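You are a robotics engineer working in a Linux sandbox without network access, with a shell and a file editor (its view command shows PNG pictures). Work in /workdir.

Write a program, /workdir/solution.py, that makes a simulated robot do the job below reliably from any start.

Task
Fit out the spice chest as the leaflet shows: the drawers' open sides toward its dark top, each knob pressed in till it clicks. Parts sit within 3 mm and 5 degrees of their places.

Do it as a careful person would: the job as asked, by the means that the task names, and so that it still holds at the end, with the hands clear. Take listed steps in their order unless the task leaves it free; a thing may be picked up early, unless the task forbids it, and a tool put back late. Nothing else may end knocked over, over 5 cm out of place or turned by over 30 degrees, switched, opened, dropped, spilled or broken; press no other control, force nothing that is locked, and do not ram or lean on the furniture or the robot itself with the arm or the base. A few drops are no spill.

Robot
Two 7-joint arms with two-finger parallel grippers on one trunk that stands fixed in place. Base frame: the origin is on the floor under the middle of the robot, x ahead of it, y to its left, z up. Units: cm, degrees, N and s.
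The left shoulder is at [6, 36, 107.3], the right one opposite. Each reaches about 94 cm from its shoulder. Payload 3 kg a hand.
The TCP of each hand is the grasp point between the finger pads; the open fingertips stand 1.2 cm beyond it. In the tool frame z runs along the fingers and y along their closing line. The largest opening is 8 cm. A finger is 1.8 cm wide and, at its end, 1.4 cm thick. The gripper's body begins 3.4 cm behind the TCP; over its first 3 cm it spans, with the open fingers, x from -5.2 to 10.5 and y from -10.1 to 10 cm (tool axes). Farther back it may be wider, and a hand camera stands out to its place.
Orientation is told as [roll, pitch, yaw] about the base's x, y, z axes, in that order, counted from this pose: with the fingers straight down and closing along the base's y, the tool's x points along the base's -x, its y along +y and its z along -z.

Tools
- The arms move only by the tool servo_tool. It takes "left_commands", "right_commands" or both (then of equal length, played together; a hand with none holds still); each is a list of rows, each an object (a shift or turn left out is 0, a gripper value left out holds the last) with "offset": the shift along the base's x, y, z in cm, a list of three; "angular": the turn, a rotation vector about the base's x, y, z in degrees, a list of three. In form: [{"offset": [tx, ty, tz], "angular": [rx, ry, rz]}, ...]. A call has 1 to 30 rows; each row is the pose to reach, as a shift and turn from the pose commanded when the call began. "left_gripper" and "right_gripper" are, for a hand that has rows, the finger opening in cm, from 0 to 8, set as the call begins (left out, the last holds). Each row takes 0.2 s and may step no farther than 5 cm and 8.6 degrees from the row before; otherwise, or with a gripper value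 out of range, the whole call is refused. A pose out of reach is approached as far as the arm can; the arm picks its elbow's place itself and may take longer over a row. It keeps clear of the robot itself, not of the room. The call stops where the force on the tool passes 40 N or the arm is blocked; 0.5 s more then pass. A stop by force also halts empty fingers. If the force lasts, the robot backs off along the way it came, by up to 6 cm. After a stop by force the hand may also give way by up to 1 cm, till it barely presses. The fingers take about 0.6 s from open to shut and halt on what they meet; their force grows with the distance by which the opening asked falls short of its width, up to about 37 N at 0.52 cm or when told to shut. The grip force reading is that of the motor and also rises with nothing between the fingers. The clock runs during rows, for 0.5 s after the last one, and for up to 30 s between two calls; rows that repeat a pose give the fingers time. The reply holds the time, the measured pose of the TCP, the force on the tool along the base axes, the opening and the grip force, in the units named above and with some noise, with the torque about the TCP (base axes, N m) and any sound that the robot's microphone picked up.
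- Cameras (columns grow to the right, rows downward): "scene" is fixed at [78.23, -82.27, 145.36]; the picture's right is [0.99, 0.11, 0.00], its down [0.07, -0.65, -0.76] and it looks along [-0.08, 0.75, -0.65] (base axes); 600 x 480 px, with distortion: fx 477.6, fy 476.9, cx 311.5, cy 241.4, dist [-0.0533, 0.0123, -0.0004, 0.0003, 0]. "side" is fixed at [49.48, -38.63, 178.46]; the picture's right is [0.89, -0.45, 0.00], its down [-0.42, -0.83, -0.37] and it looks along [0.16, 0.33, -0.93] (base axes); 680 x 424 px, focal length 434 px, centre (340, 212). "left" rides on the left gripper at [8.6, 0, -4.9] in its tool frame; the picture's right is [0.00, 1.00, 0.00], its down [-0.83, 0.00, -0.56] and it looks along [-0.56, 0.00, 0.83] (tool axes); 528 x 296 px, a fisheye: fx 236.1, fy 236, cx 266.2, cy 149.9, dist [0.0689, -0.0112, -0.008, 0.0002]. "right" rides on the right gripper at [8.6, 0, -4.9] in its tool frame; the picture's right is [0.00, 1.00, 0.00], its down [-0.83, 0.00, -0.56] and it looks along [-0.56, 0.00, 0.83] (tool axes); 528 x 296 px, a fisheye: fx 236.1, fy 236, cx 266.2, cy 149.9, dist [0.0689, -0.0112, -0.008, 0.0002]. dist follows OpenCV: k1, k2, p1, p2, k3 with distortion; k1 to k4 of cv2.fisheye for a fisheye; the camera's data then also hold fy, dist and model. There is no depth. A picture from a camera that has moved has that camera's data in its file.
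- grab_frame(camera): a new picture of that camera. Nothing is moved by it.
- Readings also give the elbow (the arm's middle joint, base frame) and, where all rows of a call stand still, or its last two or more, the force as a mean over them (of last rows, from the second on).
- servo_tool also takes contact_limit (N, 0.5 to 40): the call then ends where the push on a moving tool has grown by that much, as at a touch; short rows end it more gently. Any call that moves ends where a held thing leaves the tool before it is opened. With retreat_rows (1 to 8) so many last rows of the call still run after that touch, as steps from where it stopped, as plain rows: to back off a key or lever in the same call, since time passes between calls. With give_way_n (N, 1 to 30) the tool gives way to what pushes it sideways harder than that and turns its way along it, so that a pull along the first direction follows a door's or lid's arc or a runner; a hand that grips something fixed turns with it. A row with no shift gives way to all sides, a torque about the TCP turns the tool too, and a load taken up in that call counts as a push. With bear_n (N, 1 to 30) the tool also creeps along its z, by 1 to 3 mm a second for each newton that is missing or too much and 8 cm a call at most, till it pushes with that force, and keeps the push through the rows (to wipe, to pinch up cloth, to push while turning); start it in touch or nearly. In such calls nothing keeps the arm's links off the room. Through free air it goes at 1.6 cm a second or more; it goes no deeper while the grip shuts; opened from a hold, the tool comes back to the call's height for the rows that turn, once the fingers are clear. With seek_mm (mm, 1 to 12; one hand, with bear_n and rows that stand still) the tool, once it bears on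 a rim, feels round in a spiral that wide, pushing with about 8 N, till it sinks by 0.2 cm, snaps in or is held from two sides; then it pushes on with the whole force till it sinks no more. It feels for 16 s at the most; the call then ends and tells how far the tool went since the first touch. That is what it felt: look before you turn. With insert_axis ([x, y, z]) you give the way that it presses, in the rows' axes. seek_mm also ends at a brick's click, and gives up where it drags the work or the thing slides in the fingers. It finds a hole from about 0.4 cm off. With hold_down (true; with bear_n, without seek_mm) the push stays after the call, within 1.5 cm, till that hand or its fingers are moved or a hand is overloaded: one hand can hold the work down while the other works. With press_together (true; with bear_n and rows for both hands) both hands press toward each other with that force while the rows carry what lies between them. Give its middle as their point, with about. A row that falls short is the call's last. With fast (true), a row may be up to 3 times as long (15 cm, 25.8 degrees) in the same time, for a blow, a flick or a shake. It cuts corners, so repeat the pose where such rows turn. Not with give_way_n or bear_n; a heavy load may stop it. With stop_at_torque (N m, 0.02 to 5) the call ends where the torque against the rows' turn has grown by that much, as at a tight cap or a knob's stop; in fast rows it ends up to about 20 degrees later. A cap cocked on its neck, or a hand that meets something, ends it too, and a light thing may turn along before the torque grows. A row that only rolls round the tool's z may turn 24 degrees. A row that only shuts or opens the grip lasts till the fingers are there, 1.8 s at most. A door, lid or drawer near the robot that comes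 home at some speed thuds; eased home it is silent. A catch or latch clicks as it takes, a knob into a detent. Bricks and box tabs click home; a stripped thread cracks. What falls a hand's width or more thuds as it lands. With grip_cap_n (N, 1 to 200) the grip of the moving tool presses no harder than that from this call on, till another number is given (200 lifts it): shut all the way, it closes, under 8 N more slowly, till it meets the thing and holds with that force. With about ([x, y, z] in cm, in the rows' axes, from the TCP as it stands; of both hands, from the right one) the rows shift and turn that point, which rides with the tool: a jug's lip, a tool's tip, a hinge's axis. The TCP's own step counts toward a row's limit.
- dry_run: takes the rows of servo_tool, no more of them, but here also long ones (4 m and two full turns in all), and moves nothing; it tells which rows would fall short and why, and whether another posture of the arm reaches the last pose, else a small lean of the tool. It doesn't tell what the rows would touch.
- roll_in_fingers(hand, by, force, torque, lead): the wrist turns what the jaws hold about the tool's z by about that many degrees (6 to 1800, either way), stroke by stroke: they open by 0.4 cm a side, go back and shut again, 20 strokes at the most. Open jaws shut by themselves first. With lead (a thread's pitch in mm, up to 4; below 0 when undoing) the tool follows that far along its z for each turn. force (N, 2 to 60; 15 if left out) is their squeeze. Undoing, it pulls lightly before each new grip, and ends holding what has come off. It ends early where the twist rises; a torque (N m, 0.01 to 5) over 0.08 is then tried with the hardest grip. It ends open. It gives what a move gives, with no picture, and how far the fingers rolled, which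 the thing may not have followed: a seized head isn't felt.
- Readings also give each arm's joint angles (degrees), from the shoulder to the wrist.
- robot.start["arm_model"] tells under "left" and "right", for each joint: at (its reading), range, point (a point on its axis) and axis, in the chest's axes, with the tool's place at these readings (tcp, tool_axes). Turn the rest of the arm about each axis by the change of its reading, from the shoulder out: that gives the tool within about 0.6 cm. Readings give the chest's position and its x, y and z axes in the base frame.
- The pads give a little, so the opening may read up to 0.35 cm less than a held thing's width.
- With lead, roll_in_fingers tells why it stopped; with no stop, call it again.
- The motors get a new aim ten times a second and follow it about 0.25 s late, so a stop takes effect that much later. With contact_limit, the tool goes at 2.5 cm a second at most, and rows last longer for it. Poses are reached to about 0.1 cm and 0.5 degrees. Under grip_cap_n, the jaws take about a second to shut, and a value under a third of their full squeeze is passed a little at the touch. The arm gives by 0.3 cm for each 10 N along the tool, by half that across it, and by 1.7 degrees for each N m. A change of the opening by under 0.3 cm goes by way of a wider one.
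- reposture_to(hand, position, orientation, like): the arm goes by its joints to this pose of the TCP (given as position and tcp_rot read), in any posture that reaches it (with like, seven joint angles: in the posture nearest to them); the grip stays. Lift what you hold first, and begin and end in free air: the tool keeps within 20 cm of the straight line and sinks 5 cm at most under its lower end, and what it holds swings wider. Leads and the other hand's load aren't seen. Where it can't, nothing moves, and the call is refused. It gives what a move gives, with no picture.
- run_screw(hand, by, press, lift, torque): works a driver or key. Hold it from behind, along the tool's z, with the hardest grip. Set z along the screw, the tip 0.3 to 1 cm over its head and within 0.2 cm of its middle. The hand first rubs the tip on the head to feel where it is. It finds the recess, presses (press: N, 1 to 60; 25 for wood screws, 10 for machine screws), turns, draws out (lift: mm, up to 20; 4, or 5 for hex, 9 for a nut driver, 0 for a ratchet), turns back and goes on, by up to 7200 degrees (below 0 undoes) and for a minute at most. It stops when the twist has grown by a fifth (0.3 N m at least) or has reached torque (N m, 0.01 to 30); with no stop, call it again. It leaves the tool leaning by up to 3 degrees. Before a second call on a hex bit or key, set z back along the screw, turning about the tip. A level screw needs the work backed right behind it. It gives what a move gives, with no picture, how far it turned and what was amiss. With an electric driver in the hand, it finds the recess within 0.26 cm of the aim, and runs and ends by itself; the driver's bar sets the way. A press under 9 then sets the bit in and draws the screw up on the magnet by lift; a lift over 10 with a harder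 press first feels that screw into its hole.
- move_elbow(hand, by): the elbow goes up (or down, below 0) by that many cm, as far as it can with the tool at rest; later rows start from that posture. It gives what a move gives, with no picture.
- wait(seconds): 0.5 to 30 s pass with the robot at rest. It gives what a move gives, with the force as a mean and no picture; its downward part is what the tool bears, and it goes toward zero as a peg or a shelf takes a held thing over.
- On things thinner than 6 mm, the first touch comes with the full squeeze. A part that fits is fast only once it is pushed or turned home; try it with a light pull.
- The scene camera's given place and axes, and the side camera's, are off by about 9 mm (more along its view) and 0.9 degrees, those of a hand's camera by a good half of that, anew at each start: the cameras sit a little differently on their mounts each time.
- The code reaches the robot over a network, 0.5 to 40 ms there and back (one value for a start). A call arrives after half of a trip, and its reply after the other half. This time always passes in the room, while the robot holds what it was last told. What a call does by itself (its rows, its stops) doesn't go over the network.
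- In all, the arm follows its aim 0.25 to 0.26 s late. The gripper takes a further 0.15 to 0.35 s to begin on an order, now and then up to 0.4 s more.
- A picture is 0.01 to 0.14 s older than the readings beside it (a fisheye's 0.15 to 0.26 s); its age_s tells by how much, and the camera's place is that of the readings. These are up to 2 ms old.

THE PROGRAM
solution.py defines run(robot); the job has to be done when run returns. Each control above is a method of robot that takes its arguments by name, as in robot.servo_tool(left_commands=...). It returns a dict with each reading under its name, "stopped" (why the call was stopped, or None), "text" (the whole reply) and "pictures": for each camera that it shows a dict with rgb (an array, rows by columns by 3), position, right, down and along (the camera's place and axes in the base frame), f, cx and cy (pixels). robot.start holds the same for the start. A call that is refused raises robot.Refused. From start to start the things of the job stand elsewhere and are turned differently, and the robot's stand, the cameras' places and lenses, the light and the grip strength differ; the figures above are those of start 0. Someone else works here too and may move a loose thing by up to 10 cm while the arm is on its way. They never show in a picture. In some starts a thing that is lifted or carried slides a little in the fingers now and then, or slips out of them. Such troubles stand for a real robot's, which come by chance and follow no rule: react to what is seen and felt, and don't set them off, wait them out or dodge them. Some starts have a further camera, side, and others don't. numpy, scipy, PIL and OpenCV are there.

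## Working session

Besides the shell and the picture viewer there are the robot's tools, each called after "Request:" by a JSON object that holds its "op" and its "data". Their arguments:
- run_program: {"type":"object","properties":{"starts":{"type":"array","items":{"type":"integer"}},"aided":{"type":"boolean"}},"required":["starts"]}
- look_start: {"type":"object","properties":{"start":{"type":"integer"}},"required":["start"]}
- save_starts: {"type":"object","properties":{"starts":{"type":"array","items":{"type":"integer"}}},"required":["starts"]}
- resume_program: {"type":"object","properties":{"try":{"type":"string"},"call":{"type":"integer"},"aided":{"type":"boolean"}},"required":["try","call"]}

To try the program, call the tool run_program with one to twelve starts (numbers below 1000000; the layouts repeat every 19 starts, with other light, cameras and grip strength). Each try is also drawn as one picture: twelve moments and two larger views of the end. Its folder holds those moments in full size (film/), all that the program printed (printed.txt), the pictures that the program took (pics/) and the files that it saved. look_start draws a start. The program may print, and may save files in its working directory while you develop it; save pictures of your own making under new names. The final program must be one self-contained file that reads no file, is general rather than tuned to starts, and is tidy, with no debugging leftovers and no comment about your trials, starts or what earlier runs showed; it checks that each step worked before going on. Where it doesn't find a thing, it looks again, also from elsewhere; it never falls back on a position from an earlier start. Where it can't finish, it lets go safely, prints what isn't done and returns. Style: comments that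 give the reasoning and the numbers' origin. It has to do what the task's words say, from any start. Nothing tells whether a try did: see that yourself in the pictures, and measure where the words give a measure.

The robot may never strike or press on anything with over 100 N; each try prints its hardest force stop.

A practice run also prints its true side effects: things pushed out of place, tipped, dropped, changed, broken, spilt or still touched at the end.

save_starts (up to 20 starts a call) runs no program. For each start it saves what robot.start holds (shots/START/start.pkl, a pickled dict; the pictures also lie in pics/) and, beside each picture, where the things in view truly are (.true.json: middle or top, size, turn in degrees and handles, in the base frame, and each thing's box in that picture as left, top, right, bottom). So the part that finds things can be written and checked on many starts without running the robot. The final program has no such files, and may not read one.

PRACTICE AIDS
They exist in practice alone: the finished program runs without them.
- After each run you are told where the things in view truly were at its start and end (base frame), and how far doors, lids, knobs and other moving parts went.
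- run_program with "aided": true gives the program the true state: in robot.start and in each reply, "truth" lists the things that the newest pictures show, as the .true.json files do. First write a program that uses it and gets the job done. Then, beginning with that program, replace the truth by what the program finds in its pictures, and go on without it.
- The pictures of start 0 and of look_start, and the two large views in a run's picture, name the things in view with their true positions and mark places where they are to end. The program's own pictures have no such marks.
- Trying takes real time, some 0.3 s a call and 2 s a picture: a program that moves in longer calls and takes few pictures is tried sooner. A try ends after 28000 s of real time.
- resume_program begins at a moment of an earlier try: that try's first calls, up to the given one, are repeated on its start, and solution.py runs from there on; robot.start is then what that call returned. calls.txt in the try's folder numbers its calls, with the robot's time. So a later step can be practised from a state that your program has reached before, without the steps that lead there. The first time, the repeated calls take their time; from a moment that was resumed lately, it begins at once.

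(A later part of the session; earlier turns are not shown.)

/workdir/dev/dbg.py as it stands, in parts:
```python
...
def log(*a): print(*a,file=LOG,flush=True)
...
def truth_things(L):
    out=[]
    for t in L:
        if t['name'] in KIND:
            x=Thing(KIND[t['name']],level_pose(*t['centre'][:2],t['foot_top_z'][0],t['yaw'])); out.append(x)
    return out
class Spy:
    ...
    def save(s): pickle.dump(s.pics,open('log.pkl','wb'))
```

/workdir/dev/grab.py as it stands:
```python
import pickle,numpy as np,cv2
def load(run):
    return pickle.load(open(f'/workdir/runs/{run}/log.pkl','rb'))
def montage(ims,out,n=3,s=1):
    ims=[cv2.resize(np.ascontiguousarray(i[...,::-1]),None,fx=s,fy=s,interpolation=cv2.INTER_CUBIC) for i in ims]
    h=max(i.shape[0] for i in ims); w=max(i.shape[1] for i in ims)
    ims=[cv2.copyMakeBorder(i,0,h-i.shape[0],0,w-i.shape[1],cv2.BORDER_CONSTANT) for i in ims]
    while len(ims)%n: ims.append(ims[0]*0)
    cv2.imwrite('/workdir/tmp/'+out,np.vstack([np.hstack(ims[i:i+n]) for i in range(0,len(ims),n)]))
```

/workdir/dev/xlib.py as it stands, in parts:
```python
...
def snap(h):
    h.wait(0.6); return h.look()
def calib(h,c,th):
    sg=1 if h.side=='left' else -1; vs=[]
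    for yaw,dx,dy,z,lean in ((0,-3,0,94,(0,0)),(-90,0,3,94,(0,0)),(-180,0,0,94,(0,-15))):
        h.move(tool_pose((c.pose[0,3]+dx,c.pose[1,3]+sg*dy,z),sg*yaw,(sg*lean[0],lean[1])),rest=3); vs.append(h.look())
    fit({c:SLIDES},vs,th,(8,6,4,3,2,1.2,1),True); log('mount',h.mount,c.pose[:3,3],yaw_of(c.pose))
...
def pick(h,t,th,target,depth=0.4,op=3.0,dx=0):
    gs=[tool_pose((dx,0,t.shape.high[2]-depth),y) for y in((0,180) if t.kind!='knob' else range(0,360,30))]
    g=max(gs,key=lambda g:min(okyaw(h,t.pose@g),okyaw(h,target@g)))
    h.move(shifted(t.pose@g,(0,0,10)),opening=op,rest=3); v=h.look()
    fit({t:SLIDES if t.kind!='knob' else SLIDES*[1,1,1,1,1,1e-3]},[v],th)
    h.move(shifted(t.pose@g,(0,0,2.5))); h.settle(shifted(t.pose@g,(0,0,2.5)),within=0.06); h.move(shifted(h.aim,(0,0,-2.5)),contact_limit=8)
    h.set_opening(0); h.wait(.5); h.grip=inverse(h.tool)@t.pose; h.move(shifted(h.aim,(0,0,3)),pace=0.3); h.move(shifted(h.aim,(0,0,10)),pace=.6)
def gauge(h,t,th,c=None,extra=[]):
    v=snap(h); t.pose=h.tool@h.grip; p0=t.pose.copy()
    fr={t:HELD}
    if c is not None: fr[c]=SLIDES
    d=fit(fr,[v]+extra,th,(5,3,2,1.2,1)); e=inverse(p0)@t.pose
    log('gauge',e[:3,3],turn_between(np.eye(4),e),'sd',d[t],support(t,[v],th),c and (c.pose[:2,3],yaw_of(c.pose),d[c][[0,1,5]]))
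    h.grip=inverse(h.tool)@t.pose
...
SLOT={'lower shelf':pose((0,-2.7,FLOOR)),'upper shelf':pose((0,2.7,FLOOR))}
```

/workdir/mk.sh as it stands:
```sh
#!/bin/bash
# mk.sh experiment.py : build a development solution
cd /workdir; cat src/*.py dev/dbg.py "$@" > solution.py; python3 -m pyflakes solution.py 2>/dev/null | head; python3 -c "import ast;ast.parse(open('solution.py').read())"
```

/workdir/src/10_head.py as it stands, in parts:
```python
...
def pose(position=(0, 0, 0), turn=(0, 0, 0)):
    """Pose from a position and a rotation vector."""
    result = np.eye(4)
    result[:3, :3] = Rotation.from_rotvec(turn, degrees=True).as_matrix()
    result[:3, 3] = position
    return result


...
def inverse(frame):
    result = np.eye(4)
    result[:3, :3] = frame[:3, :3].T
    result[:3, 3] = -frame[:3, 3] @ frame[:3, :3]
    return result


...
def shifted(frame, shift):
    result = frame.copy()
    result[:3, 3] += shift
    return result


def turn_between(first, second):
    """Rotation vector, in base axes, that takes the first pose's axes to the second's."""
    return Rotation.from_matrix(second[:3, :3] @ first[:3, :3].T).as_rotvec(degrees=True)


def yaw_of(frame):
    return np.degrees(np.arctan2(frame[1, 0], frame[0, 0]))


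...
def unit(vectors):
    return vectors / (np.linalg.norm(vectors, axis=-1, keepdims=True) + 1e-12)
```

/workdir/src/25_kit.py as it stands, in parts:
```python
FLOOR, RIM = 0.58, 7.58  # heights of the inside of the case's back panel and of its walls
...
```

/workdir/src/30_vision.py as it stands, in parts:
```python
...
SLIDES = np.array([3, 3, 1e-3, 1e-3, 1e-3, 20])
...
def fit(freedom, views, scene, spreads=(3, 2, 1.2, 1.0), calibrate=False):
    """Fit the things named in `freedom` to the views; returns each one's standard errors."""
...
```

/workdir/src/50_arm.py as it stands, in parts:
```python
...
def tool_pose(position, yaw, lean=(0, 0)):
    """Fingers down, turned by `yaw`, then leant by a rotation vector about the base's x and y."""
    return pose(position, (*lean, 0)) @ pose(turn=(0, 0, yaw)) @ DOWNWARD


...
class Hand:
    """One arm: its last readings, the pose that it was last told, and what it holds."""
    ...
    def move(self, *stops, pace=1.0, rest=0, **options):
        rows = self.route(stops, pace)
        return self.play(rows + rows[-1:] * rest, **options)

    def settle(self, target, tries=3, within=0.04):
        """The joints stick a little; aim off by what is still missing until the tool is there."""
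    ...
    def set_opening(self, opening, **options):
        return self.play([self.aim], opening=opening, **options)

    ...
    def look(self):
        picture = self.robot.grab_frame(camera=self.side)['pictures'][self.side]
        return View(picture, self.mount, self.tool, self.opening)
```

```bash
cd /workdir && sed -n '/^mount/,$p' runs/007_start9/log.txt | grep -v 'wait r\|pic \|wait l' | cut -c1-330 | head -70
```

```text
mount [ 0.12 -0.03 -0.88 -0.16 -0.02 -0.14] [74.33  4.06 74.  ] 92.66360519486089
#42 87.2 servo l n30 {'left_gripper': 3.0} [81.76 32.86 91.57] [-1.3 -1.6 40.5] F [-1.  -0.5 -0.4] T [ 0.03 -0.02 -0.01] o 2.97 0.1 
#43 89.4 servo l n8 {'left_gripper': 3.0} [82.83 37.21 91.21] [ 0.1  0.  73.9] F [-0.6  0.2  0.5] T [-0.01 -0.01 -0.01] o 2.97 0.1 
#45 90.5 servo l n3  [82.78 37.33 83.65] [ 0.1  0.  73.8] F [-0.1  0.9  0.1] T [0.   0.01 0.01] o 2.97 0.1 
#46 91.2 servo l n1  [82.93 37.15 83.79] [ 0.1  0.  74.4] F [-0.1 -0.2  0.4] T [-0.03  0.02  0.01] o 2.97 0.0 
#47 91.9 servo l n1  [82.93 37.21 83.87] [-0.4  0.2 73.9] F [-0.6  0.5 -0.6] T [-0.03  0.   -0.02] o 2.97 0.0 
#48 92.6 servo l n1  [82.87 37.21 83.75] [ 0.1  0.  73.9] F [ 0.8 -0.6 -0.1] T [ 0.    0.01 -0.01] o 2.97 0.1 
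#49 94.1 servo l n1 {'contact_limit': 8} [83.   37.31 81.3 ] [ 0.1  0.  73.9] F [ 0.5  0.  -0.1] T [ 0.02 -0.03 -0.02] o 2.97 0.0 
#50 95.2 servo l n1 {'left_gripper': 0.0} [82.99 37.31 81.3 ] [ 0.2  0.  73.9] F [-0.5  0.3  0.4] T [-0.01  0.   -0.03] o 0.75 40.2 
#52 97.5 servo l n4  [82.9  37.08 84.44] [ 0.2  0.  73.9] F [-0.6  0.   0.1] T [0.02 0.   0.  ] o 0.75 40.3 
#53 99.1 servo l n5  [82.69 37.42 94.56] [ 0.2  0.  73.9] F [ 0.6  0.1 -0.3] T [-0.01  0.05  0.03] o 0.75 40.0 
#54 104.0 servo l n22  [76.95  4.11 93.05] [  0.1   0.2 -87.2] F [-0.5 -0.8 -0.5] T [0.01 0.01 0.  ] o 0.75 40.2 
#55 104.8 servo l n1  [76.94  4.12 89.54] [  0.1   0.2 -87.2] F [-0.1 -0.6 -1.6] T [-0.01  0.04 -0.02] o 0.75 39.9 
gauge [-0.13 -0.02 -0.04] [-0.41  0.57 -0.01] sd [0.04 0.03 0.04 0.15 0.31 0.08] (np.float32(0.75242937), 135) (array([74.29,  4.06]), np.float64(92.60172678319093), array([0.02, 0.02, 0.06]))
#58 106.8 servo l n1  [76.95  4.07 88.42] [ -0.2   0.4 -87.7] F [ 0.2 -0.9 -0.6] T [-0.02  0.02 -0.01] o 0.75 40.1 
#59 107.5 servo l n1  [76.99  4.24 88.53] [ -0.3   0.5 -87.2] F [-0.4  0.1  0.1] T [0.   0.02 0.  ] o 0.75 39.8 
#60 108.2 servo l n1  [76.97  4.07 88.5 ] [  0.    0.9 -87.7] F [0.6 0.4 0.4] T [-0.03  0.04  0.02] o 0.75 39.9 
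#61 108.9 servo l n1  [76.86  4.13 88.56] [ -0.3   0.5 -87.7] F [-0.4  0.6 -0.8] T [-0.03 -0.01  0.01] o 0.75 39.8 
    TRIAL lower shelf (0, 0, 0) [-0.01  0.1   7.34] [ 0.09  0.07 -0.2 ] F [ 0.62  0.37 -0.8 ]
#62 110.2 servo l n1 {'contact_limit': 5} [76.92  4.16 87.82] [ -0.3   0.5 -87.7] F [-0.7  0.2 -1.1] T [ 0.   -0.01 -0.03] o 0.75 40.3 ["stopped in row 1 (left hand): the force on the tool changed by as much as was asked; the commanded pose now lies on the row's line, as far along as the tool got"]
    down [0.02 0.04 6.6 ] [ 0.09  0.07 -0.2 ] F [ 0.23  0.69 -1.1 ]
#63 131.3 servo l n1 {'bear_n': 8, 'seek_mm': 3} [76.57  4.05 81.11] [ -0.1   0.3 -87.9] F [ 0.  -3.3  7.4] T [-0.07 -0.03  0.26] o 0.75 40.6 ['the left tool went since the first touch: [-0.31, -0.14, -0.08]']
    seek [-0.1   0.37 -0.11] [-0.11  0.27 -0.4 ] F [-3.3   0.15  7.4 ]
#64 132.4 servo l n3  [76.61  4.45 89.23] [ -0.5   0.6 -86.9] F [ 0.4  0.1 -1. ] T [ 0.05  0.03 -0.01] o 0.75 39.7 
gauge [ 0.04 -0.02  0.07] [-0.04 -0.34  0.17] sd [0.04 0.02 0.04 0.12 0.37 0.08] (np.float32(0.8648721), 136) (array([73.67,  4.35]), np.float64(92.79585061737524), array([0.02, 0.02, 0.05]))
#67 134.9 servo l n3  [76.16  4.61 88.05] [ -0.4   0.8 -86.9] F [ 0.4 -1.   0.9] T [ 0.06 -0.01 -0.02] o 0.75 40.5 
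#68 135.7 servo l n1  [76.29  4.52 88.37] [ -0.4  -0.3 -87.8] F [ 0.   0.2 -0.4] T [-0.02  0.    0.02] o 0.75 40.2 
#69 136.3 servo l n1  [76.2   4.38 88.49] [ -0.1   0.1 -87.2] F [-0.2 -0.4 -0.2] T [ 0.01 -0.03  0.01] o 0.75 40.1 
#70 137.1 servo l n1  [76.3   4.34 88.47] [ -0.4   0.4 -87.2] F [-0.3  0.1 -0.8] T [ 0.01  0.   -0.03] o 0.75 39.6 
    TRIAL lower shelf (0, 0.05, 0) [-0.06  0.04  7.32] [ 0.15 -0.17  0.28] F [ 0.11  0.29 -0.8 ]
#71 138.2 servo l n1 {'contact_limit': 5} [76.28  4.42 87.66] [ -0.5   0.5 -87.2] F [ 0.   0.2 -0.8] T [-0.01  0.   -0.04] o 0.75 40.0 ["stopped in row 1 (left hand): the force on the tool changed by as much as was asked; the commanded pose now lies on the row's line, as far along as the tool got"]
    down [0.03 0.07 6.51] [ 0.25 -0.27  0.28] F [ 0.2  -0.01 -0.8 ]
#72 159.3 servo l n1 {'bear_n': 8, 'seek_mm': 3} [76.09  4.11 81.04] [  0.    0.4 -87.5] F [2.4 0.  6.8] T [-0.07 -0.1   0.17] o 0.75 40.1 ['the left tool went since the first touch: [-0.16, -0.34, -0.08]']
    seek [-0.28  0.22 -0.11] [-0.25 -0.16 -0.02] F [-0.12 -2.4   6.8 ]
#73 160.4 servo l n3  [75.92  4.64 89.09] [ -0.7   0.3 -87.7] F [ 0.3 -0.4 -1.8] T [-0.04 -0.03  0.02] o 0.75 39.8 
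gauge [-0.02 -0.01  0.09] [-0.07  0.14 -0.08] sd [0.04 0.02 0.04 0.11 0.29 0.08] (np.float32(0.8514861), 133) (array([73.24,  4.42]), np.float64(92.4653876706895), array([0.02, 0.02, 0.06]))
#76 162.4 servo l n1  [75.56  4.49 88.03] [ -0.6   0.4 -87.7] F [-0.4  0.4  0.4] T [ 0.03  0.02 -0.02] o 0.75 40.3 
#77 163.1 servo l n1  [75.77  4.51 88.28] [ -0.7   0.3 -87.7] F [ 0.3  0.  -1.1] T [0. 0. 0.] o 0.75 40.1 
#78 163.8 servo l n1  [75.77  4.42 88.34] [  0.    0.4 -87.7] F [ 0.   0.6 -1.8] T [-0.04 -0.01  0.  ] o 0.75 40.3 
#79 164.7 servo l n1  [75.78  4.43 88.35] [ -0.4   0.7 -87.7] F [ 0.   0.1 -0.9] T [-0.02  0.01 -0.02] o 0.75 39.9 
    TRIAL lower shelf (0, 0.1, 0) [-0.    0.12  7.29] [ 0.08 -0.33  0.04] F [ 0.1 -0.  -0.9]
#80 165.8 servo l n1 {'contact_limit': 5} [75.79  4.41 86.91] [ -0.4   0.7 -87.7] F [ 0.6 -0.4  0.3] T [0.   0.   0.01] o 0.75 40.1 
    down [-0.02  0.11  5.85] [ 0.08 -0.33  0.04] F [-0.43 -0.58  0.3 ]
#81 166.6 servo l n1  [75.89  4.73 89.21] [ -0.7   0.3 -87.7] F [-0.1  0.3  0. ] T [ 0.01  0.01 -0.01] o 0.75 39.6 
gauge [-0.01  0.01  0.01] [-0.05 -0.09  0.01] sd [0.04 0.02 0.04 0.11 0.28 0.08] (np.float32(0.8547293), 132) (array([73.11,  4.43]), np.float64(92.3140243676731), array([0.02, 0.02, 0.06]))
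#84 168.6 servo l n1  [75.77  4.63 87.87] [ -0.6   0.3 -87.7] F [ 1.3 -0.3 -0.9] T [ 0.   -0.01  0.02] o 0.75 40.2 
#85 169.3 servo l n1  [75.99  4.48 88.32] [ -0.7   0.3 -88.2] F [ 0.  -0.4 -0.8] T [-0.01  0.02 -0.01] o 0.75 39.5 
#86 170.0 servo l n1  [75.97  4.52 88.23] [ -0.3   0.4 -87.8] F [-0.1  0.4 -1. ] T [-0.01 -0.01  0.01] o 0.75 40.4 
    TRIAL lower shelf (0, -0.2, 0) [ 0.02 -0.21  7.19] [-0.07 -0.12  0.1 ] F [ 0.4   0.08 -1.  ]
#87 171.1 servo l n1 {'contact_limit': 5} [76.06  4.48 86.89] [ -0.4   0.4 -87.7] F [-1.2 -0.5 -0.4] T [-0.01  0.07  0.01] o 0.75 40.3 
    down [-0.03 -0.29  5.85] [ 0.03 -0.12  0.2 ] F [-0.45  1.22 -0.4 ]
#88 172.0 servo l n1  [75.52  4.67 89.19] [ -0.8   0.3 -87.7] F [ 0.4  0.1 -0.6] T [0.04 0.02 0.01] o 0.75 39.9 
gauge [ 0.07  0.01 -0.02] [ 0.29 -0.43 -0.04] sd [0.04 0.03 0.04 0.15 0.41 0.08] (np.float32(0.7585511), 133) (array([73.24,  4.56]), np.float64(92.27580545636894), array([0.02, 0.02, 0.06]))
#91 173.9 servo l n1  [75.71  4.88 88.08] [ -0.5   0.  -87.7] F [ 0.1  0.8 -0.8] T [ 0.03 -0.04  0.04] o 0.75 39.6 
#92 174.6 servo l n1  [75.76  4.69 88.33] [ -0.1  -0.3 -88.3] F [ 0.2 -0.5 -1.1] T [ 0.    0.01 -0.01] o 0.75 40.1 
#93 175.3 servo l n1  [75.94  4.7  88.3 ] [ -0.1  -0.3 -87.7] F [ 0.1 -0.2 -0.2] T [0.   0.   0.02] o 0.75 39.5 
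#94 176.0 servo l n1  [75.85  4.6  88.37] [  0.2   0.1 -87.8] F [ 0.1 -0.9 -0.3] T [-0.04  0.03 -0.01] o 0.75 40.0 
    TRIAL lower shelf (0.1, 0, 0) [ 0.02 -0.    7.3 ] [-0.28 -0.25  0.1 ] F [-0.9  -0.06 -0.3 ]
#95 177.1 servo l n1 {'contact_limit': 5} [75.89  4.61 86.92] [  0.2  -0.1 -87.7] F [-0.7 -2.1 -0.3] T [-0.13  0.02  0.04] o 0.75 40.1 
    down [ 0.   -0.04  5.85] [-0.28 -0.05  0.2 ] F [-2.07  0.78 -0.3 ]
#96 177.8 servo l n1  [75.49  4.95 89.13] [ -0.3   0.2 -87.7] F [-0.2 -0.2 -1.2] T [-0.03  0.02  0.01] o 0.75 39.6 
gauge [-0.03  0.02  0.01] [0.07 0.04 0.01] sd [0.04 0.02 0.04 0.12 0.38 0.08] (np.float32(0.80246705), 133) (array([73.16,  4.7 ]), np.float64(92.4113805173601), array([0.02, 0.02, 0.06]))
#99 179.8 servo l n1  [75.46  5.05 88.03] [ -0.2   0.2 -87.7] F [-0.2 -0.2 -0.2] T [ 0.04 -0.01  0.  ] o 0.75 40.0 
#100 180.5 servo l n1  [75.82  5.04 88.32] [ -0.2  -0.5 -87.7] F [ 0.3 -0.4 -1.8] T [ 0.02 -0.01  0.01] o 0.75 39.9 
#101 181.2 servo l n1  [75.89  5.   88.39] [  0.1  -0.1 -87.7] F [-0.3  0.1 -1.3] T [0.01 0.   0.03] o 0.75 40.1 
#102 182.0 servo l n1  [75.75  4.95 88.25] [ -0.1   0.1 -88. ] F [ 0.9 -0.7 -0.2] T [ 0.    0.01 -0.01] o 0.75 40.2 
    TRIAL lower shelf (0.2, 0, 0) [0.19 0.07 7.2 ] [ 0.09 -0.21 -0.23] F [-0.74 -0.87 -0.2 ]
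#103 183.2 servo l n1 {'contact_limit': 5} [75.82  4.94 87.62] [ -0.2   0.1 -88. ] F [-1.2  0.7 -0.6] T [-0.02  0.   -0.03] o 0.75 40.9 ["stopped in row 1 (left hand): the force on the tool changed by as much as was asked; the commanded pose now lies on the row's line, as far along as the tool got"]
    down [0.17 0.01 6.57] [ 0.19 -0.21 -0.23] F [ 0.75  1.17 -0.6 ]
#104 188.3 servo l n1 {'bear_n': 8, 'seek_mm': 3} [75.79  4.51 85.23] [ -0.4   8.5 -87.5] F [-0.2 -0.6  0.9] T [0.08 0.02 0.  ] o 0.76 39.7 ['the left tool went since the first touch: [-0.04, -0.34, -1.81]', 'stopped in row 1 (left hand): it sank and bears again, or is held from two sides; the commanded pose is now the measured 
```

```bash
cd /workdir && python3 - <<'EOF'
import sys; sys.path.insert(0,'dev')
from grab import *
L=load('007_start9')
ims=[list(r['pictures'].values())[0]['rgb'] for l,r in L]
montage([ims[i] for i in (0,1,2,3,4,5,8,10,13)],'a.png',3,1)
EOF
```

```text
(no output)
```

View /workdir/tmp/a.png

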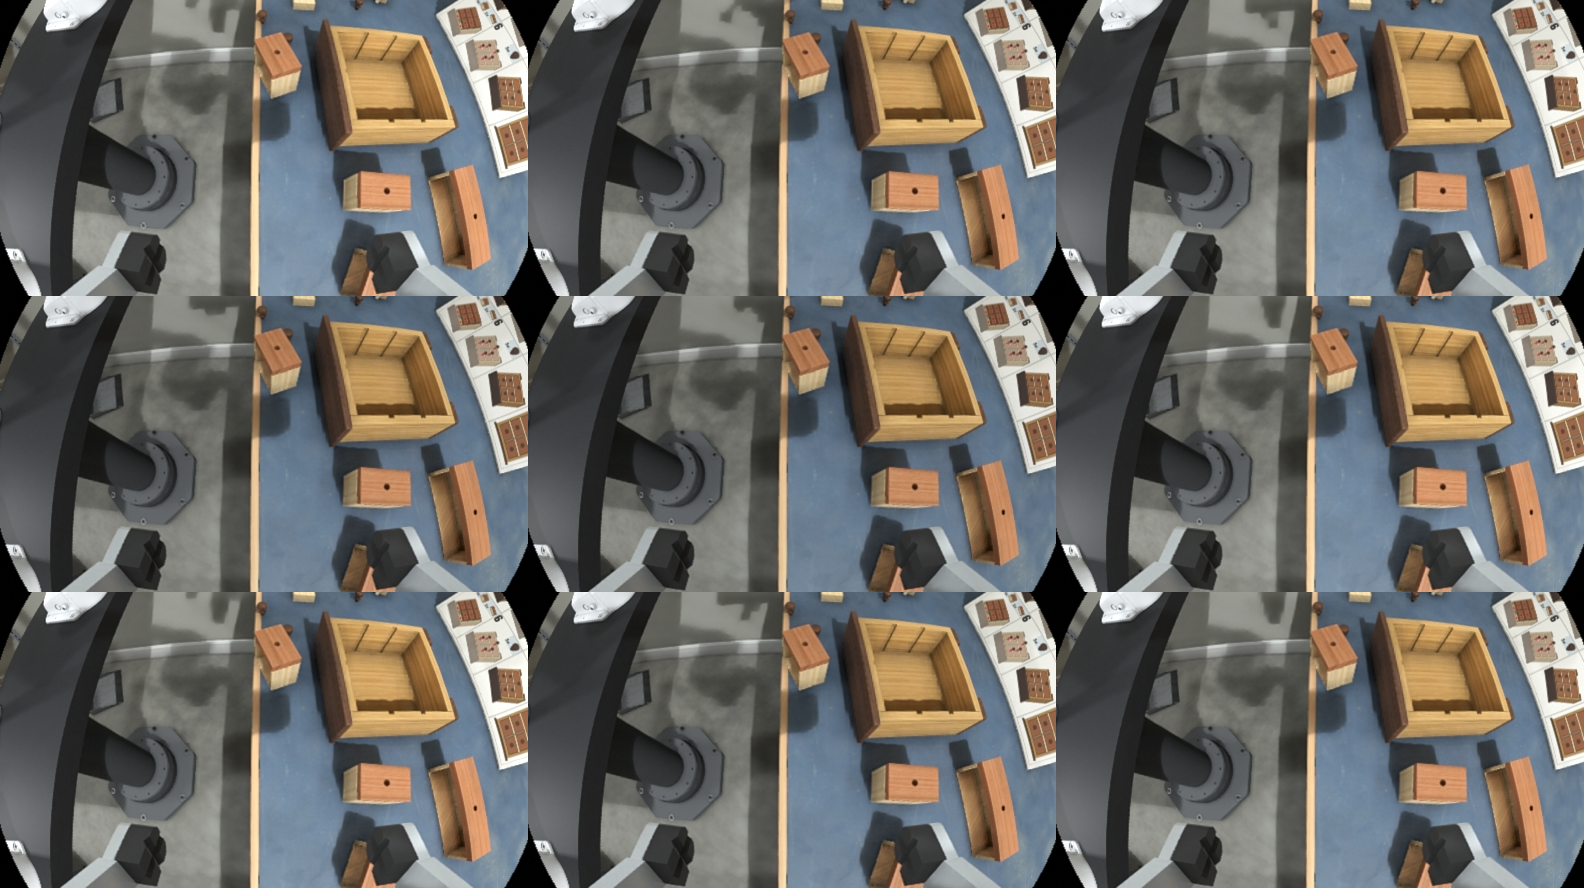

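```bash
cd /workdir && sed -n '/^#104/,$p' runs/007_start9/log.txt | grep  'TRIAL\|down\|seek\|gauge\|contact_limit' | sed 's/stopped in row 1 (left hand): the force.*/CL/' | cut -c1-220; tail -5 runs/007_start9/log.txt | cut -c1-200;  python3 - <<'EOF'
import sys; sys.path.insert(0,'dev')
from grab import *
L=load('007_start9')
ims=[list(r['pictures'].values())[0]['rgb'] for l,r in L]
montage([ims[i] for i in (17,18,19,-1)],'a.png',2,1.5)
EOF
```

```text
#104 188.3 servo l n1 {'bear_n': 8, 'seek_mm': 3} [75.79  4.51 85.23] [ -0.4   8.5 -87.5] F [-0.2 -0.6  0.9] T [0.08 0.02 0.  ] o 0.76 39.7 ['the left tool went since the first touch: [-0.04, -0.34, -1.81]', 'stopped in 
    seek [0.69 0.08 4.25] [ 0.38 -8.61  0.3 ] F [-0.59  0.23  0.9 ]
gauge [ 1.13 -0.02  0.2 ] [ -0.15 -10.79  -0.07] sd [0.05 0.02 0.04 0.11 0.27 0.06] (np.float32(0.88796735), 153) (array([73.19,  4.94]), np.float64(93.02491353075163), array([0.02, 0.02, 0.05]))
    TRIAL lower shelf (0, 0, 0.5) [0.04 0.06 7.31] [-0.04 -0.    0.78] F [-0.6  -0.07 -1.  ]
#112 195.5 servo l n1 {'contact_limit': 5} [75.81  5.09 86.89] [ -0.1 -10.9 -86.4] F [ 0.5 -0.1 -1.1] T [-0.02 -0.04 -0.06] o 0.76 40.3 
    down [-0.02  0.01  5.94] [-0.04 -0.    0.68] F [-0.13 -0.49 -1.1 ]
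gauge [ 0.03  0.03 -0.05] [ 0.05 -0.91 -0.14] sd [0.04 0.02 0.03 0.1  0.36 0.06] (np.float32(0.884874), 158) (array([73.16,  5.  ]), np.float64(93.44588160627333), array([0.02, 0.02, 0.07]))
    TRIAL lower shelf (0, 0, 1) [0.06 0.01 7.32] [-0.09  0.18  1.04] F [ 0.62  0.26 -0.3 ]
#120 201.6 servo l n1 {'contact_limit': 5} [75.81  5.27 87.7 ] [  0.  -12.  -85.9] F [0.1 0.3 0. ] T [ 0.01 -0.01 -0.04] o 0.76 40.2 ["CL
    down [-0.01 -0.    6.7 ] [-0.08  0.18  0.64] F [ 0.29 -0.12  0.  ]
#121 224.5 servo l n1 {'bear_n': 8, 'seek_mm': 3} [75.68  3.82 80.98] [  0.2 -12.  -85.8] F [ 1.7 -2.   7.7] T [0.03 0.07 0.28] o 0.76 40.0 ['the left tool went since the first touch: [-0.26, -0.08, -0.02]']
    seek [-1.45  0.19 -0.02] [-0.28  0.18  0.78] F [-2.1  -1.58  7.7 ]
gauge [ 0.03 -0.01  0.01] [-0.07 -0.08  0.38] sd [0.04 0.02 0.03 0.1  0.38 0.06] (np.float32(0.90195453), 162) (array([72.78,  4.71]), np.float64(95.45578105203262), array([0.02, 0.02, 0.06]))
    TRIAL lower shelf (0.15, 0.15, 1) [0.15 0.23 7.32] [ 0.24 -0.29  1.23] F [ 0.73 -0.77 -0.5 ]
#129 230.8 servo l n1 {'contact_limit': 5} [75.22  5.26 87.81] [ -0.4 -11.5 -83.6] F [-0.1 -0.5 -0.1] T [0.04 0.02 0.02] o 0.76 40.2 ["CL
    down [0.27 0.21 6.81] [ 0.24 -0.39  1.23] F [-0.49  0.15 -0.1 ]
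#130 236.0 servo l n1 {'bear_n': 8, 'seek_mm': 3} [75.39  4.1  85.55] [ -0.5  -3.1 -83.2] F [ 0.8 -0.1  1.1] T [0.04 0.01 0.01] o 0.76 40.2 ['the left tool went since the first touch: [0.12, -1.02, -2.07]', 'stopped in r
    seek [0.04 0.19 4.62] [ 0.42 -8.79  1.63] F [-0.18 -0.79  1.1 ]
gauge [0.84 0.01 0.07] [ 0.18 -7.93 -0.28] sd [0.04 0.02 0.03 0.11 0.26 0.06] (np.float32(0.9352063), 149) (array([72.75,  4.74]), np.float64(95.53433753377368), array([0.02, 0.02, 0.07]))
    TRIAL lower shelf (0, 0, 0) [0.05 0.01 7.35] [ 0.34 -0.13 -0.14] F [-0.14  0.62 -0.2 ]
#138 243.2 servo l n1 {'contact_limit': 5} [75.43  5.2  87.62] [ -0.2 -19.7 -84.5] F [ 0.1  0.8 -1.2] T [-0.01 -0.07  0.08] o 0.76 40.3 ["CL
    down [ 0.08 -0.02  6.65] [ 0.24 -0.13 -0.01] F [ 0.79 -0.18 -1.2 ]
#139 267.7 servo l n1 {'bear_n': 8, 'seek_mm': 3} [75.52  2.88 80.92] [  0.  -19.8 -86.2] F [ 1.6 -0.8  6.4] T [ 0.05  0.03 -0.26] o 0.75 40.1 ['the left tool went since the first touch: [-0.11, 0.01, -0.08]']
    seek [-2.25  0.09 -0.05] [ 0.06 -0.03 -1.64] F [-0.95 -1.52  6.4 ]
#140 268.4 servo l n1 {'contact_limit': 12} [75.53  2.88 80.92] [  0.1 -19.8 -86.6] F [-2.4  1.8 11. ] T [ 0.03  0.1  -0.01] o 0.75 39.5 
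#141 270.1 servo l n1 {'left_gripper': 2.5} [75.51  2.89 80.91] [  0.  -19.8 -86.7] F [ 0.4  1.  -0.1] T [ 0.    0.02 -0.02] o 2.48 0.0 
#142 271.5 servo l n4  [75.3   2.84 92.25] [  0.5 -19.8 -86.8] F [0.  0.3 0.6] T [ 0.    0.03 -0.03] o 2.48 0.1 
#143 272.6 wait l n0 {'seconds': 0.6} [75.28  2.81 92.2 ] [  0.5 -19.8 -86.8] F [ 0.5 -0.2  0.1] T [-0.01 -0.01  0.  ] o 2.48 0.0 
#143 272.6 wait r n0 {'seconds': 0.6} [ 44.92 -41.99 104.02] [ 0.1 -0.2  0.1] F [ 0.7 -0.9 -0.2] T [-0.01  0.02  0.  ] o 8.0 0.0 
#144 pic 28 left
```

View /workdir/tmp/a.png

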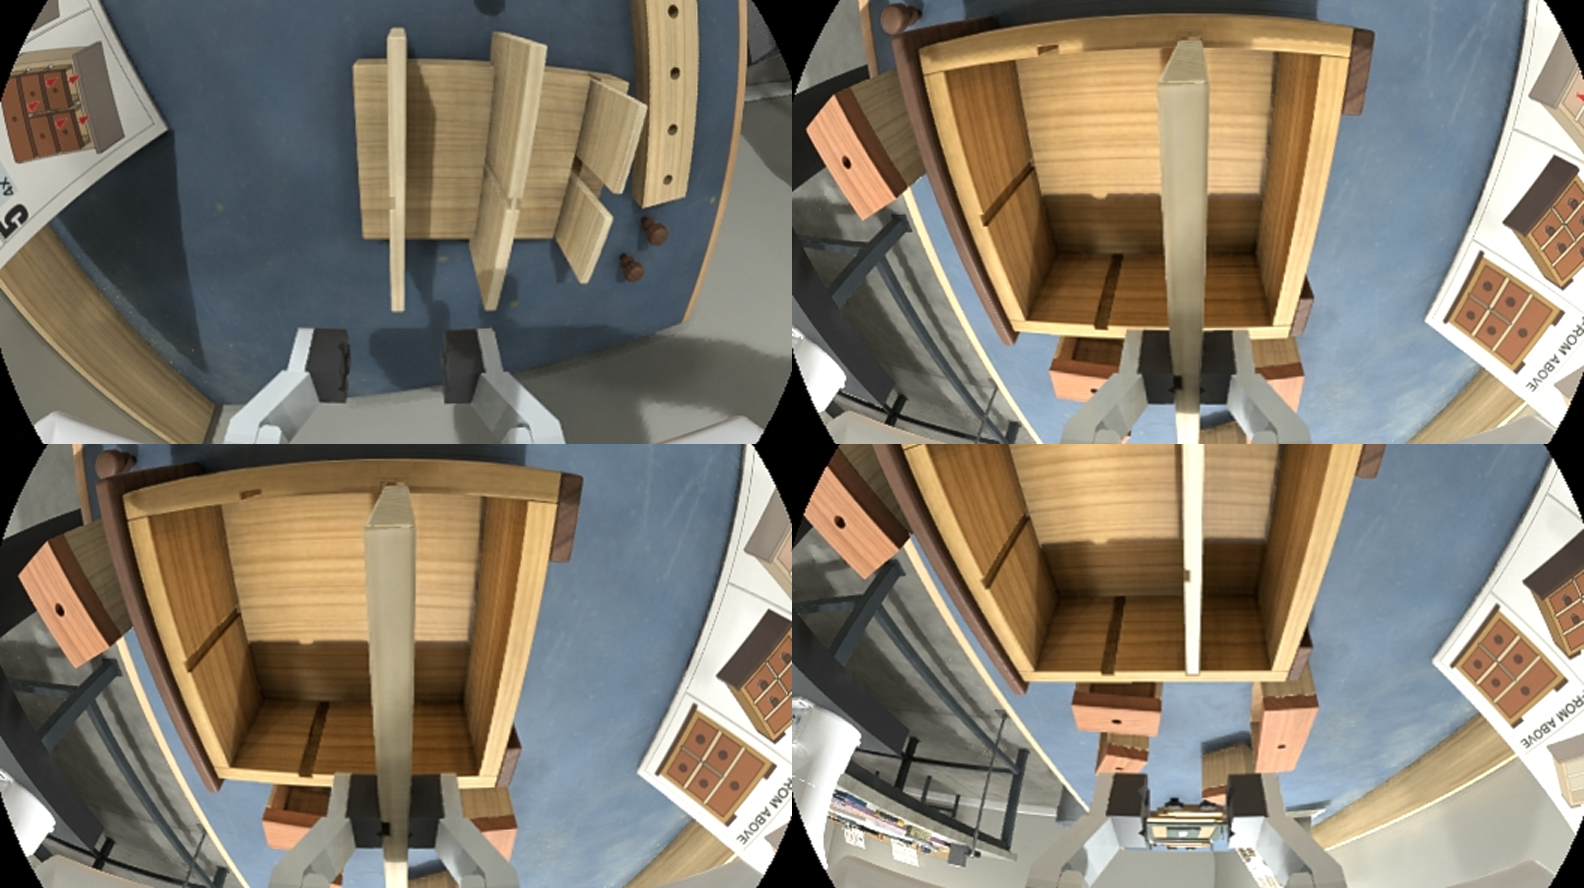

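```bash
cd /workdir && cat >> dev/xlib.py <<'EOF'
import os
START=int(os.getcwd().split('start')[-1]) if 'start' in os.getcwd() else 0
CAMERA=np.eye(4); CAMERA[:3,:3]=Rotation.from_matrix(np.array([[0,1,0],[-.83,0,-.56],[-.56,0,.83]]).T).as_matrix(); CAMERA[:3,3]=[8.6,0,-4.9]
def lookat(eye,at):
    a=unit(np.array(at,float)-eye); r=unit(np.cross([0,0,1],a)); T=np.eye(4); T[:3,:3]=np.array([r,np.cross(a,r),a]).T; T[:3,3]=eye
    return T@inverse(CAMERA)
def trial(h,t,c,th,slot,off,top=7.0,go=1.5,lim=5):
    def goal(z): return c.pose@slot@pose((off[0],off[1],z),(0,0,off[2]))@inverse(h.grip)
    h.move(goal(top+1.2)); gauge(h,t,th,c)
    h.move(goal(top+.3),pace=.3); h.settle(goal(top+.3))
    def where(): 
        e=inverse(c.pose@slot)@h.tool@h.grip; return np.r_[e[:3,3],turn_between(np.eye(4),e)]
    a=where(); c0=c.pose.copy()
    st=h.move(shifted(h.aim,(0,0,-go)),contact_limit=lim); b=where(); F=h.force@c.pose[:3,:3]
    gauge(h,t,th,c); d=where(); e=inverse(c0)@c.pose
    log('RES',t.kind,'pre',a[[0,1,5]],'post',b[[0,1,2]],'stop' if st else '----','F',F,'seen',d,'case',e[:2,3],round(yaw_of(e),2))
    return d[2]<top-0.7 and abs(d[4])<1.5
def finish(h,t,c,th,slot,op,zend=0):
    for k in range(5):
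        if trial(h,t,c,th,slot,(0.05*(k%3-1)*(k>0),0,0)): break
    else: raise SystemExit
    h.move(shifted(c.pose@slot@inverse(h.grip),(0,0,zend)),contact_limit=15); h.set_opening(op); h.move(shifted(h.aim,(0,0,11))); t.pose=c.pose@slot
    v=snap(h); fit({c:SLIDES,t:np.array([.2,.2,2,1,1,1])},[v],th); e=inverse(c.pose@slot)@t.pose; log('RES seated',t.kind,e[:3,3],turn_between(np.eye(4),e))
EOF
cat > dev/x3.py <<'EOF'
def run(robot):
    r=Spy(robot); L=Hand(r,'left'); R=Hand(r,'right'); mode=START//19
    try:
        th=truth_things(robot.start['truth']); K=lambda k:[t for t in th if t.kind==k]
        c=K('case')[0]
        def show(h,o,yaws):
            sg=1 if h.side=='left' else -1
            h.move(tool_pose((60,sg*8,100),0)); o.move(lookat((60,-sg*10,100),(60,sg*8,96)))
            for y in yaws: h.move(tool_pose((60,sg*8,100),sg*y),rest=3); o.look()
            o.move(tool_pose((45,-sg*42,104),0))
        if mode==0:
            L.move(tool_pose((60,10,104),0)); R.move(lookat((60,-16,107),(60,10,107)))
            for op in (8,4,0.8):
                L.set_opening(op)
                for yaw in ((0,45,75,-45,-90,-135,-180) if op!=4 else (-90,)):
                    L.move(tool_pose((60,10,104),yaw),rest=3); R.look()
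        R.move(tool_pose((45,-42,104),0))
        calib(L,c,th)
        scanx=[(x,0,0) for x in(-.2,-.14,-.08,-.04,0,.04,.08,.14)]; scany=[(0,y,0) for y in(-.35,-.25,-.15,.15,.25,.35)]+[(0,0,1),(0,0,-2)]
        for k in ('lower shelf','upper shelf'):
            t=K(k)[0]; slot=SLOT[k]; pick(L,t,th,c.pose@slot)
            if mode==0: show(L,R,(0,-45,-90))
            L.move(shifted(c.pose@slot@inverse(L.grip),(0,0,12)))
            if mode==0:
                for off in (scanx if k=='lower shelf' else scany): trial(L,t,c,th,slot,off)
            finish(L,t,c,th,slot,2.2)
        if mode==0: return
        for i,t in enumerate(K('divider')):
            slot=pose((0,5.4*i,FLOOR)); pick(L,t,th,c.pose@slot)
            if mode==1 and i==0: show(L,R,(0,-45,-90))
            slot=slot@pose(turn=(0,0,90))
            L.move(shifted(c.pose@slot@inverse(L.grip),(0,0,12)))
            if mode==1:
                for off in (scanx if i==0 else scany): trial(L,t,c,th,slot,off)
            finish(L,t,c,th,slot,2.2)
        if mode==1: return
        L.move(tool_pose((45,42,104),0)); calib(R,c,th)
        ds=sorted(K('small drawer'),key=lambda t:t.pose[1,3])[1:3]
        for i,t in enumerate(ds):
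            slot=pose((-3.95,5.4*i,FLOOR)); pick(R,t,th,c.pose@slot,op=6.5)
            if mode==2 and i==0: show(R,L,(0,-45,-90,-180))
            R.move(shifted(c.pose@slot@inverse(R.grip),(0,0,12)))
            if mode==2:
                for off in ([(2*x,0,0) for x,_,_ in scanx] if i==0 else scany): trial(R,t,c,th,slot,off)
            finish(R,t,c,th,slot,5.5,1.9)
        if mode==2: return
        R.move(tool_pose((45,-42,104),0))
        ks=sorted(K('knob'),key=lambda t:t.pose[0,3])
        for i,t in enumerate((ks[0],ks[2])):
            d=ds[i]; slot=inverse(c.pose)@d.pose@pose((0,0,7-0.9)); pick(L,t,th,c.pose@slot,op=4,depth=0.5)
            if i==0: show(L,R,(0,-90))
            L.move(shifted(c.pose@slot@inverse(L.grip),(0,0,6)))
            for off in ((0.2,0,0),(0,0.12,0),(0,0,0)) if i==0 else ((0,0,0),):
                if trial(L,t,c,th,slot,off,top=0.9,go=0.9,lim=4): break
            for k in range(8): L.move(shifted(L.aim,(0,0,-0.15)))
            L.set_opening(3); L.move(shifted(L.aim,(0,0,6))); snap(L)
    finally: r.save()
EOF
./mk.sh dev/xlib.py dev/x3.py
```

```text
(no output)
```

Request:
{"op": "run_program", "data": {"starts": [9,28,47,66], "aided": true}}

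```text
start 9: the program ran to its end; ended at 282 s after 271 calls; force stops 1, the hardest at 48 N; side effects: none; picture: runs/008_start9/film.png
truly, at the start (base frame, cm): spice chest case middle [74.3, 4.1, 78.1], turned 93.0 degrees; one-groove shelf middle [82.8, 37.2, 78.2], turned -106.0 degrees; two-groove shelf middle [77.1, 38.9, 78.2], turned -106.0 degrees; divider middle [72.2, 43.7, 78.2], turned -106.0 degrees; divider middle [70.4, 37.4, 78.2], turned -106.0 degrees; wide drawer middle [85.4, -17.7, 77.5], turned 99.0 degrees; small drawer middle [56.7, 7.0, 77.5], turned 112.0 degrees; small drawer middle [70.1, -13.0, 77.5], turned -5.0 degrees; small drawer middle [69.0, -24.6, 77.5], turned 70.0 degrees; small drawer middle [83.3, -35.9, 77.5], turned -142.0 degrees; drawer knob middle [63.6, 48.8, 75.5], turned 178.0 degrees; drawer knob middle [59.0, 14.3, 75.5], turned 113.0 degrees; drawer knob middle [75.1, 26.9, 75.5], turned -54.0 degrees; drawer knob middle [54.4, 20.6, 75.5], turned -167.0 degrees; drawer knob middle [65.4, 52.6, 75.5], turned -170.0 degrees; knob rack middle [63.0, 35.5, 74.9], turned -90.0 degrees
truly, at the end (base frame, cm): spice chest case middle [74.1, 4.3, 78.1], turned 93.0 degrees; one-groove shelf middle [82.0, 38.5, 80.0], turned -108.0 degrees; two-groove shelf middle [71.4, 4.2, 78.1], turned 93.0 degrees; divider middle [72.3, 43.6, 78.2], turned -106.0 degrees; divider middle [70.5, 37.3, 78.2], turned -106.0 degrees; wide drawer middle [85.4, -17.7, 77.5], turned 99.0 degrees; small drawer middle [56.7, 7.0, 77.5], turned 112.0 degrees; small drawer middle [70.1, -13.0, 77.5], turned -5.0 degrees; small drawer middle [69.0, -24.6, 77.5], turned 70.0 degrees; small drawer middle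 [83.3, -35.9, 77.5], turned -142.0 degrees; drawer knob middle [63.6, 48.8, 75.5], turned 178.0 degrees; drawer knob middle [59.0, 14.3, 75.5], turned 113.0 degrees; drawer knob middle [75.1, 26.9, 75.5], turned -54.0 degrees; drawer knob middle [54.4, 20.6, 75.5], turned -167.0 degrees; drawer knob middle [65.4, 52.6, 75.5], turned -170.0 degrees; knob rack middle [63.0, 35.5, 74.9], turned -90.0 degrees

start 28: the program ran to its end; ended at 208 s after 206 calls; force stops 0; side effects: chest divider0 is still touched; picture: runs/008_start28/film.png
truly, at the start (base frame, cm): spice chest case middle [74.3, 4.1, 78.1], turned 93.0 degrees; one-groove shelf middle [82.8, 37.2, 78.2], turned -106.0 degrees; two-groove shelf middle [77.1, 38.9, 78.2], turned -106.0 degrees; divider middle [72.2, 43.7, 78.2], turned -106.0 degrees; divider middle [70.4, 37.4, 78.2], turned -106.0 degrees; wide drawer middle [85.4, -17.7, 77.5], turned 99.0 degrees; small drawer middle [56.7, 7.0, 77.5], turned 112.0 degrees; small drawer middle [70.1, -13.0, 77.5], turned -5.0 degrees; small drawer middle [69.0, -24.6, 77.5], turned 70.0 degrees; small drawer middle [83.3, -35.9, 77.5], turned -142.0 degrees; drawer knob middle [63.6, 48.8, 75.5], turned 178.0 degrees; drawer knob middle [59.0, 14.3, 75.5], turned 113.0 degrees; drawer knob middle [75.1, 26.9, 75.5], turned -54.0 degrees; drawer knob middle [54.4, 20.6, 75.5], turned -167.0 degrees; drawer knob middle [65.4, 52.6, 75.5], turned -170.0 degrees; knob rack middle [63.0, 35.5, 74.9], turned -90.0 degrees
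truly, at the end (base frame, cm): spice chest case middle [74.6, 4.1, 78.1], turned 93.0 degrees; one-groove shelf middle [77.2, 4.2, 78.1], turned 93.0 degrees; two-groove shelf middle [71.9, 3.9, 78.1], turned 93.0 degrees; divider middle [75.0, 4.1, 85.0], turned -177.0 degrees; divider middle [70.3, 37.4, 78.2], turned -106.0 degrees; wide drawer middle [85.4, -17.7, 77.5], turned 99.0 degrees; small drawer middle [56.7, 7.0, 77.5], turned 112.0 degrees; small drawer middle [70.1, -13.0, 77.5], turned -5.0 degrees; small drawer middle [69.0, -24.6, 77.5], turned 70.0 degrees; small drawer middle [83.3, -35.9, 77.5], turned -142.0 degrees; drawer knob middle [63.6, 48.8, 75.5], turned 178.0 degrees; drawer knob middle [59.0, 14.3, 75.5], turned 113.0 degrees; drawer knob middle [75.1, 26.9, 75.5], turned -54.0 degrees; drawer knob middle [54.4, 20.6, 75.5], turned -167.0 degrees; drawer knob middle [65.4, 52.6, 75.5], turned -170.0 degrees; leaflet middle [109.8, 10.2, 87.3], turned -85.0 degrees

start 47: the program ran to its end; ended at 383 s after 371 calls; force stops 1, the hardest at 40 N; side effects: none; picture: runs/008_start47/film.png
truly, at the start (base frame, cm): spice chest case middle [74.3, 4.1, 78.1], turned 93.0 degrees; one-groove shelf middle [82.8, 37.2, 78.2], turned -106.0 degrees; two-groove shelf middle [77.1, 38.9, 78.2], turned -106.0 degrees; divider middle [72.2, 43.7, 78.2], turned -106.0 degrees; divider middle [70.4, 37.4, 78.2], turned -106.0 degrees; wide drawer middle [85.4, -17.7, 77.5], turned 99.0 degrees; small drawer middle [56.7, 7.0, 77.5], turned 112.0 degrees; small drawer middle [70.1, -13.0, 77.5], turned -5.0 degrees; small drawer middle [69.0, -24.6, 77.5], turned 70.0 degrees; small drawer middle [83.3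, -35.9, 77.5], turned -142.0 degrees; drawer knob middle [63.6, 48.8, 75.5], turned 178.0 degrees; drawer knob middle [59.0, 14.3, 75.5], turned 113.0 degrees; drawer knob middle [75.1, 26.9, 75.5], turned -54.0 degrees; drawer knob middle [54.4, 20.6, 75.5], turned -167.0 degrees; drawer knob middle [65.4, 52.6, 75.5], turned -170.0 degrees; knob rack middle [63.0, 35.5, 74.9], turned -90.0 degrees
truly, at the end (base frame, cm): spice chest case middle [74.9, 4.2, 78.1], turned 92.0 degrees; one-groove shelf middle [77.6, 4.3, 78.1], turned 92.0 degrees; two-groove shelf middle [72.2, 4.1, 78.1], turned 92.0 degrees; divider middle [74.9, 4.2, 78.1], turned -178.0 degrees; divider middle [69.5, 4.0, 78.1], turned -178.0 degrees; wide drawer middle [85.4, -17.7, 77.5], turned 99.0 degrees; small drawer middle [56.7, 7.0, 77.5], turned 112.0 degrees; small drawer middle [69.6, 0.0, 78.1], turned 92.0 degrees; small drawer middle [75.0, 0.3, 78.1], turned 92.0 degrees; small drawer middle [83.3, -35.9, 77.5], turned -142.0 degrees; drawer knob middle [63.6, 48.8, 75.5], turned 178.0 degrees; drawer knob middle [59.0, 14.3, 75.5], turned 113.0 degrees; drawer knob middle [75.1, 26.9, 75.5], turned -54.0 degrees; drawer knob middle [54.4, 20.6, 75.5], turned -167.0 degrees; drawer knob middle [65.4, 52.6, 75.5], turned -170.0 degrees; knob rack middle [63.0, 35.5, 74.9], turned -90.0 degrees

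start 66: the program ran to its end; ended at 324 s after 270 calls; force stops 0; side effects: none; picture: runs/008_start66/film.png
truly, at the start (base frame, cm): spice chest case middle [74.3, 4.1, 78.1], turned 93.0 degrees; one-groove shelf middle [82.8, 37.2, 78.2], turned -106.0 degrees; two-groove shelf middle [77.1, 38.9, 78.2], turned -106.0 degrees; divider middle [72.2, 43.7, 78.2], turned -106.0 degrees; divider middle [70.4, 37.4, 78.2], turned -106.0 degrees; wide drawer middle [85.4, -17.7, 77.5], turned 99.0 degrees; small drawer middle [56.7, 7.0, 77.5], turned 112.0 degrees; small drawer middle [70.1, -13.0, 77.5], turned -5.0 degrees; small drawer middle [69.0, -24.6, 77.5], turned 70.0 degrees; small drawer middle [83.3, -35.9, 77.5], turned -142.0 degrees; drawer knob middle [63.6, 48.8, 75.5], turned 178.0 degrees; drawer knob middle [59.0, 14.3, 75.5], turned 113.0 degrees; drawer knob middle [75.1, 26.9, 75.5], turned -54.0 degrees; drawer knob middle [54.4, 20.6, 75.5], turned -167.0 degrees; drawer knob middle [65.4, 52.6, 75.5], turned -170.0 degrees; knob rack middle [63.0, 35.5, 74.9], turned -90.0 degrees
truly, at the end (base frame, cm): spice chest case middle [74.7, 4.0, 78.1], turned 95.0 degrees; one-groove shelf middle [77.4, 4.2, 78.1], turned 95.0 degrees; two-groove shelf middle [75.5, 42.7, 76.9], turned -108.0 degrees; divider middle [74.7, 3.9, 78.1], turned -172.0 degrees; divider middle [74.3, 36.1, 77.6], turned -107.0 degrees; wide drawer middle [85.4, -17.7, 77.5], turned 99.0 degrees; small drawer middle [56.7, 7.0, 77.5], turned 112.0 degrees; small drawer middle [69.8, 0.0, 78.1], turned 95.0 degrees; small drawer middle [68.7, -24.6, 77.5], turned 70.0 degrees; small drawer middle [83.3, -35.9, 77.5], turned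 -142.0 degrees; drawer knob middle [67.8, 0.1, 82.4], turned 68.0 degrees; drawer knob middle [59.0, 14.3, 75.5], turned 113.0 degrees; drawer knob middle [75.1, 26.9, 75.5], turned -54.0 degrees; drawer knob middle [75.9, 2.5, 76.1], turned -133.0 degrees; drawer knob middle [68.6, 44.4, 74.8], turned -23.0 degrees; knob rack middle [63.0, 35.5, 74.9], turned -90.0 degrees
```

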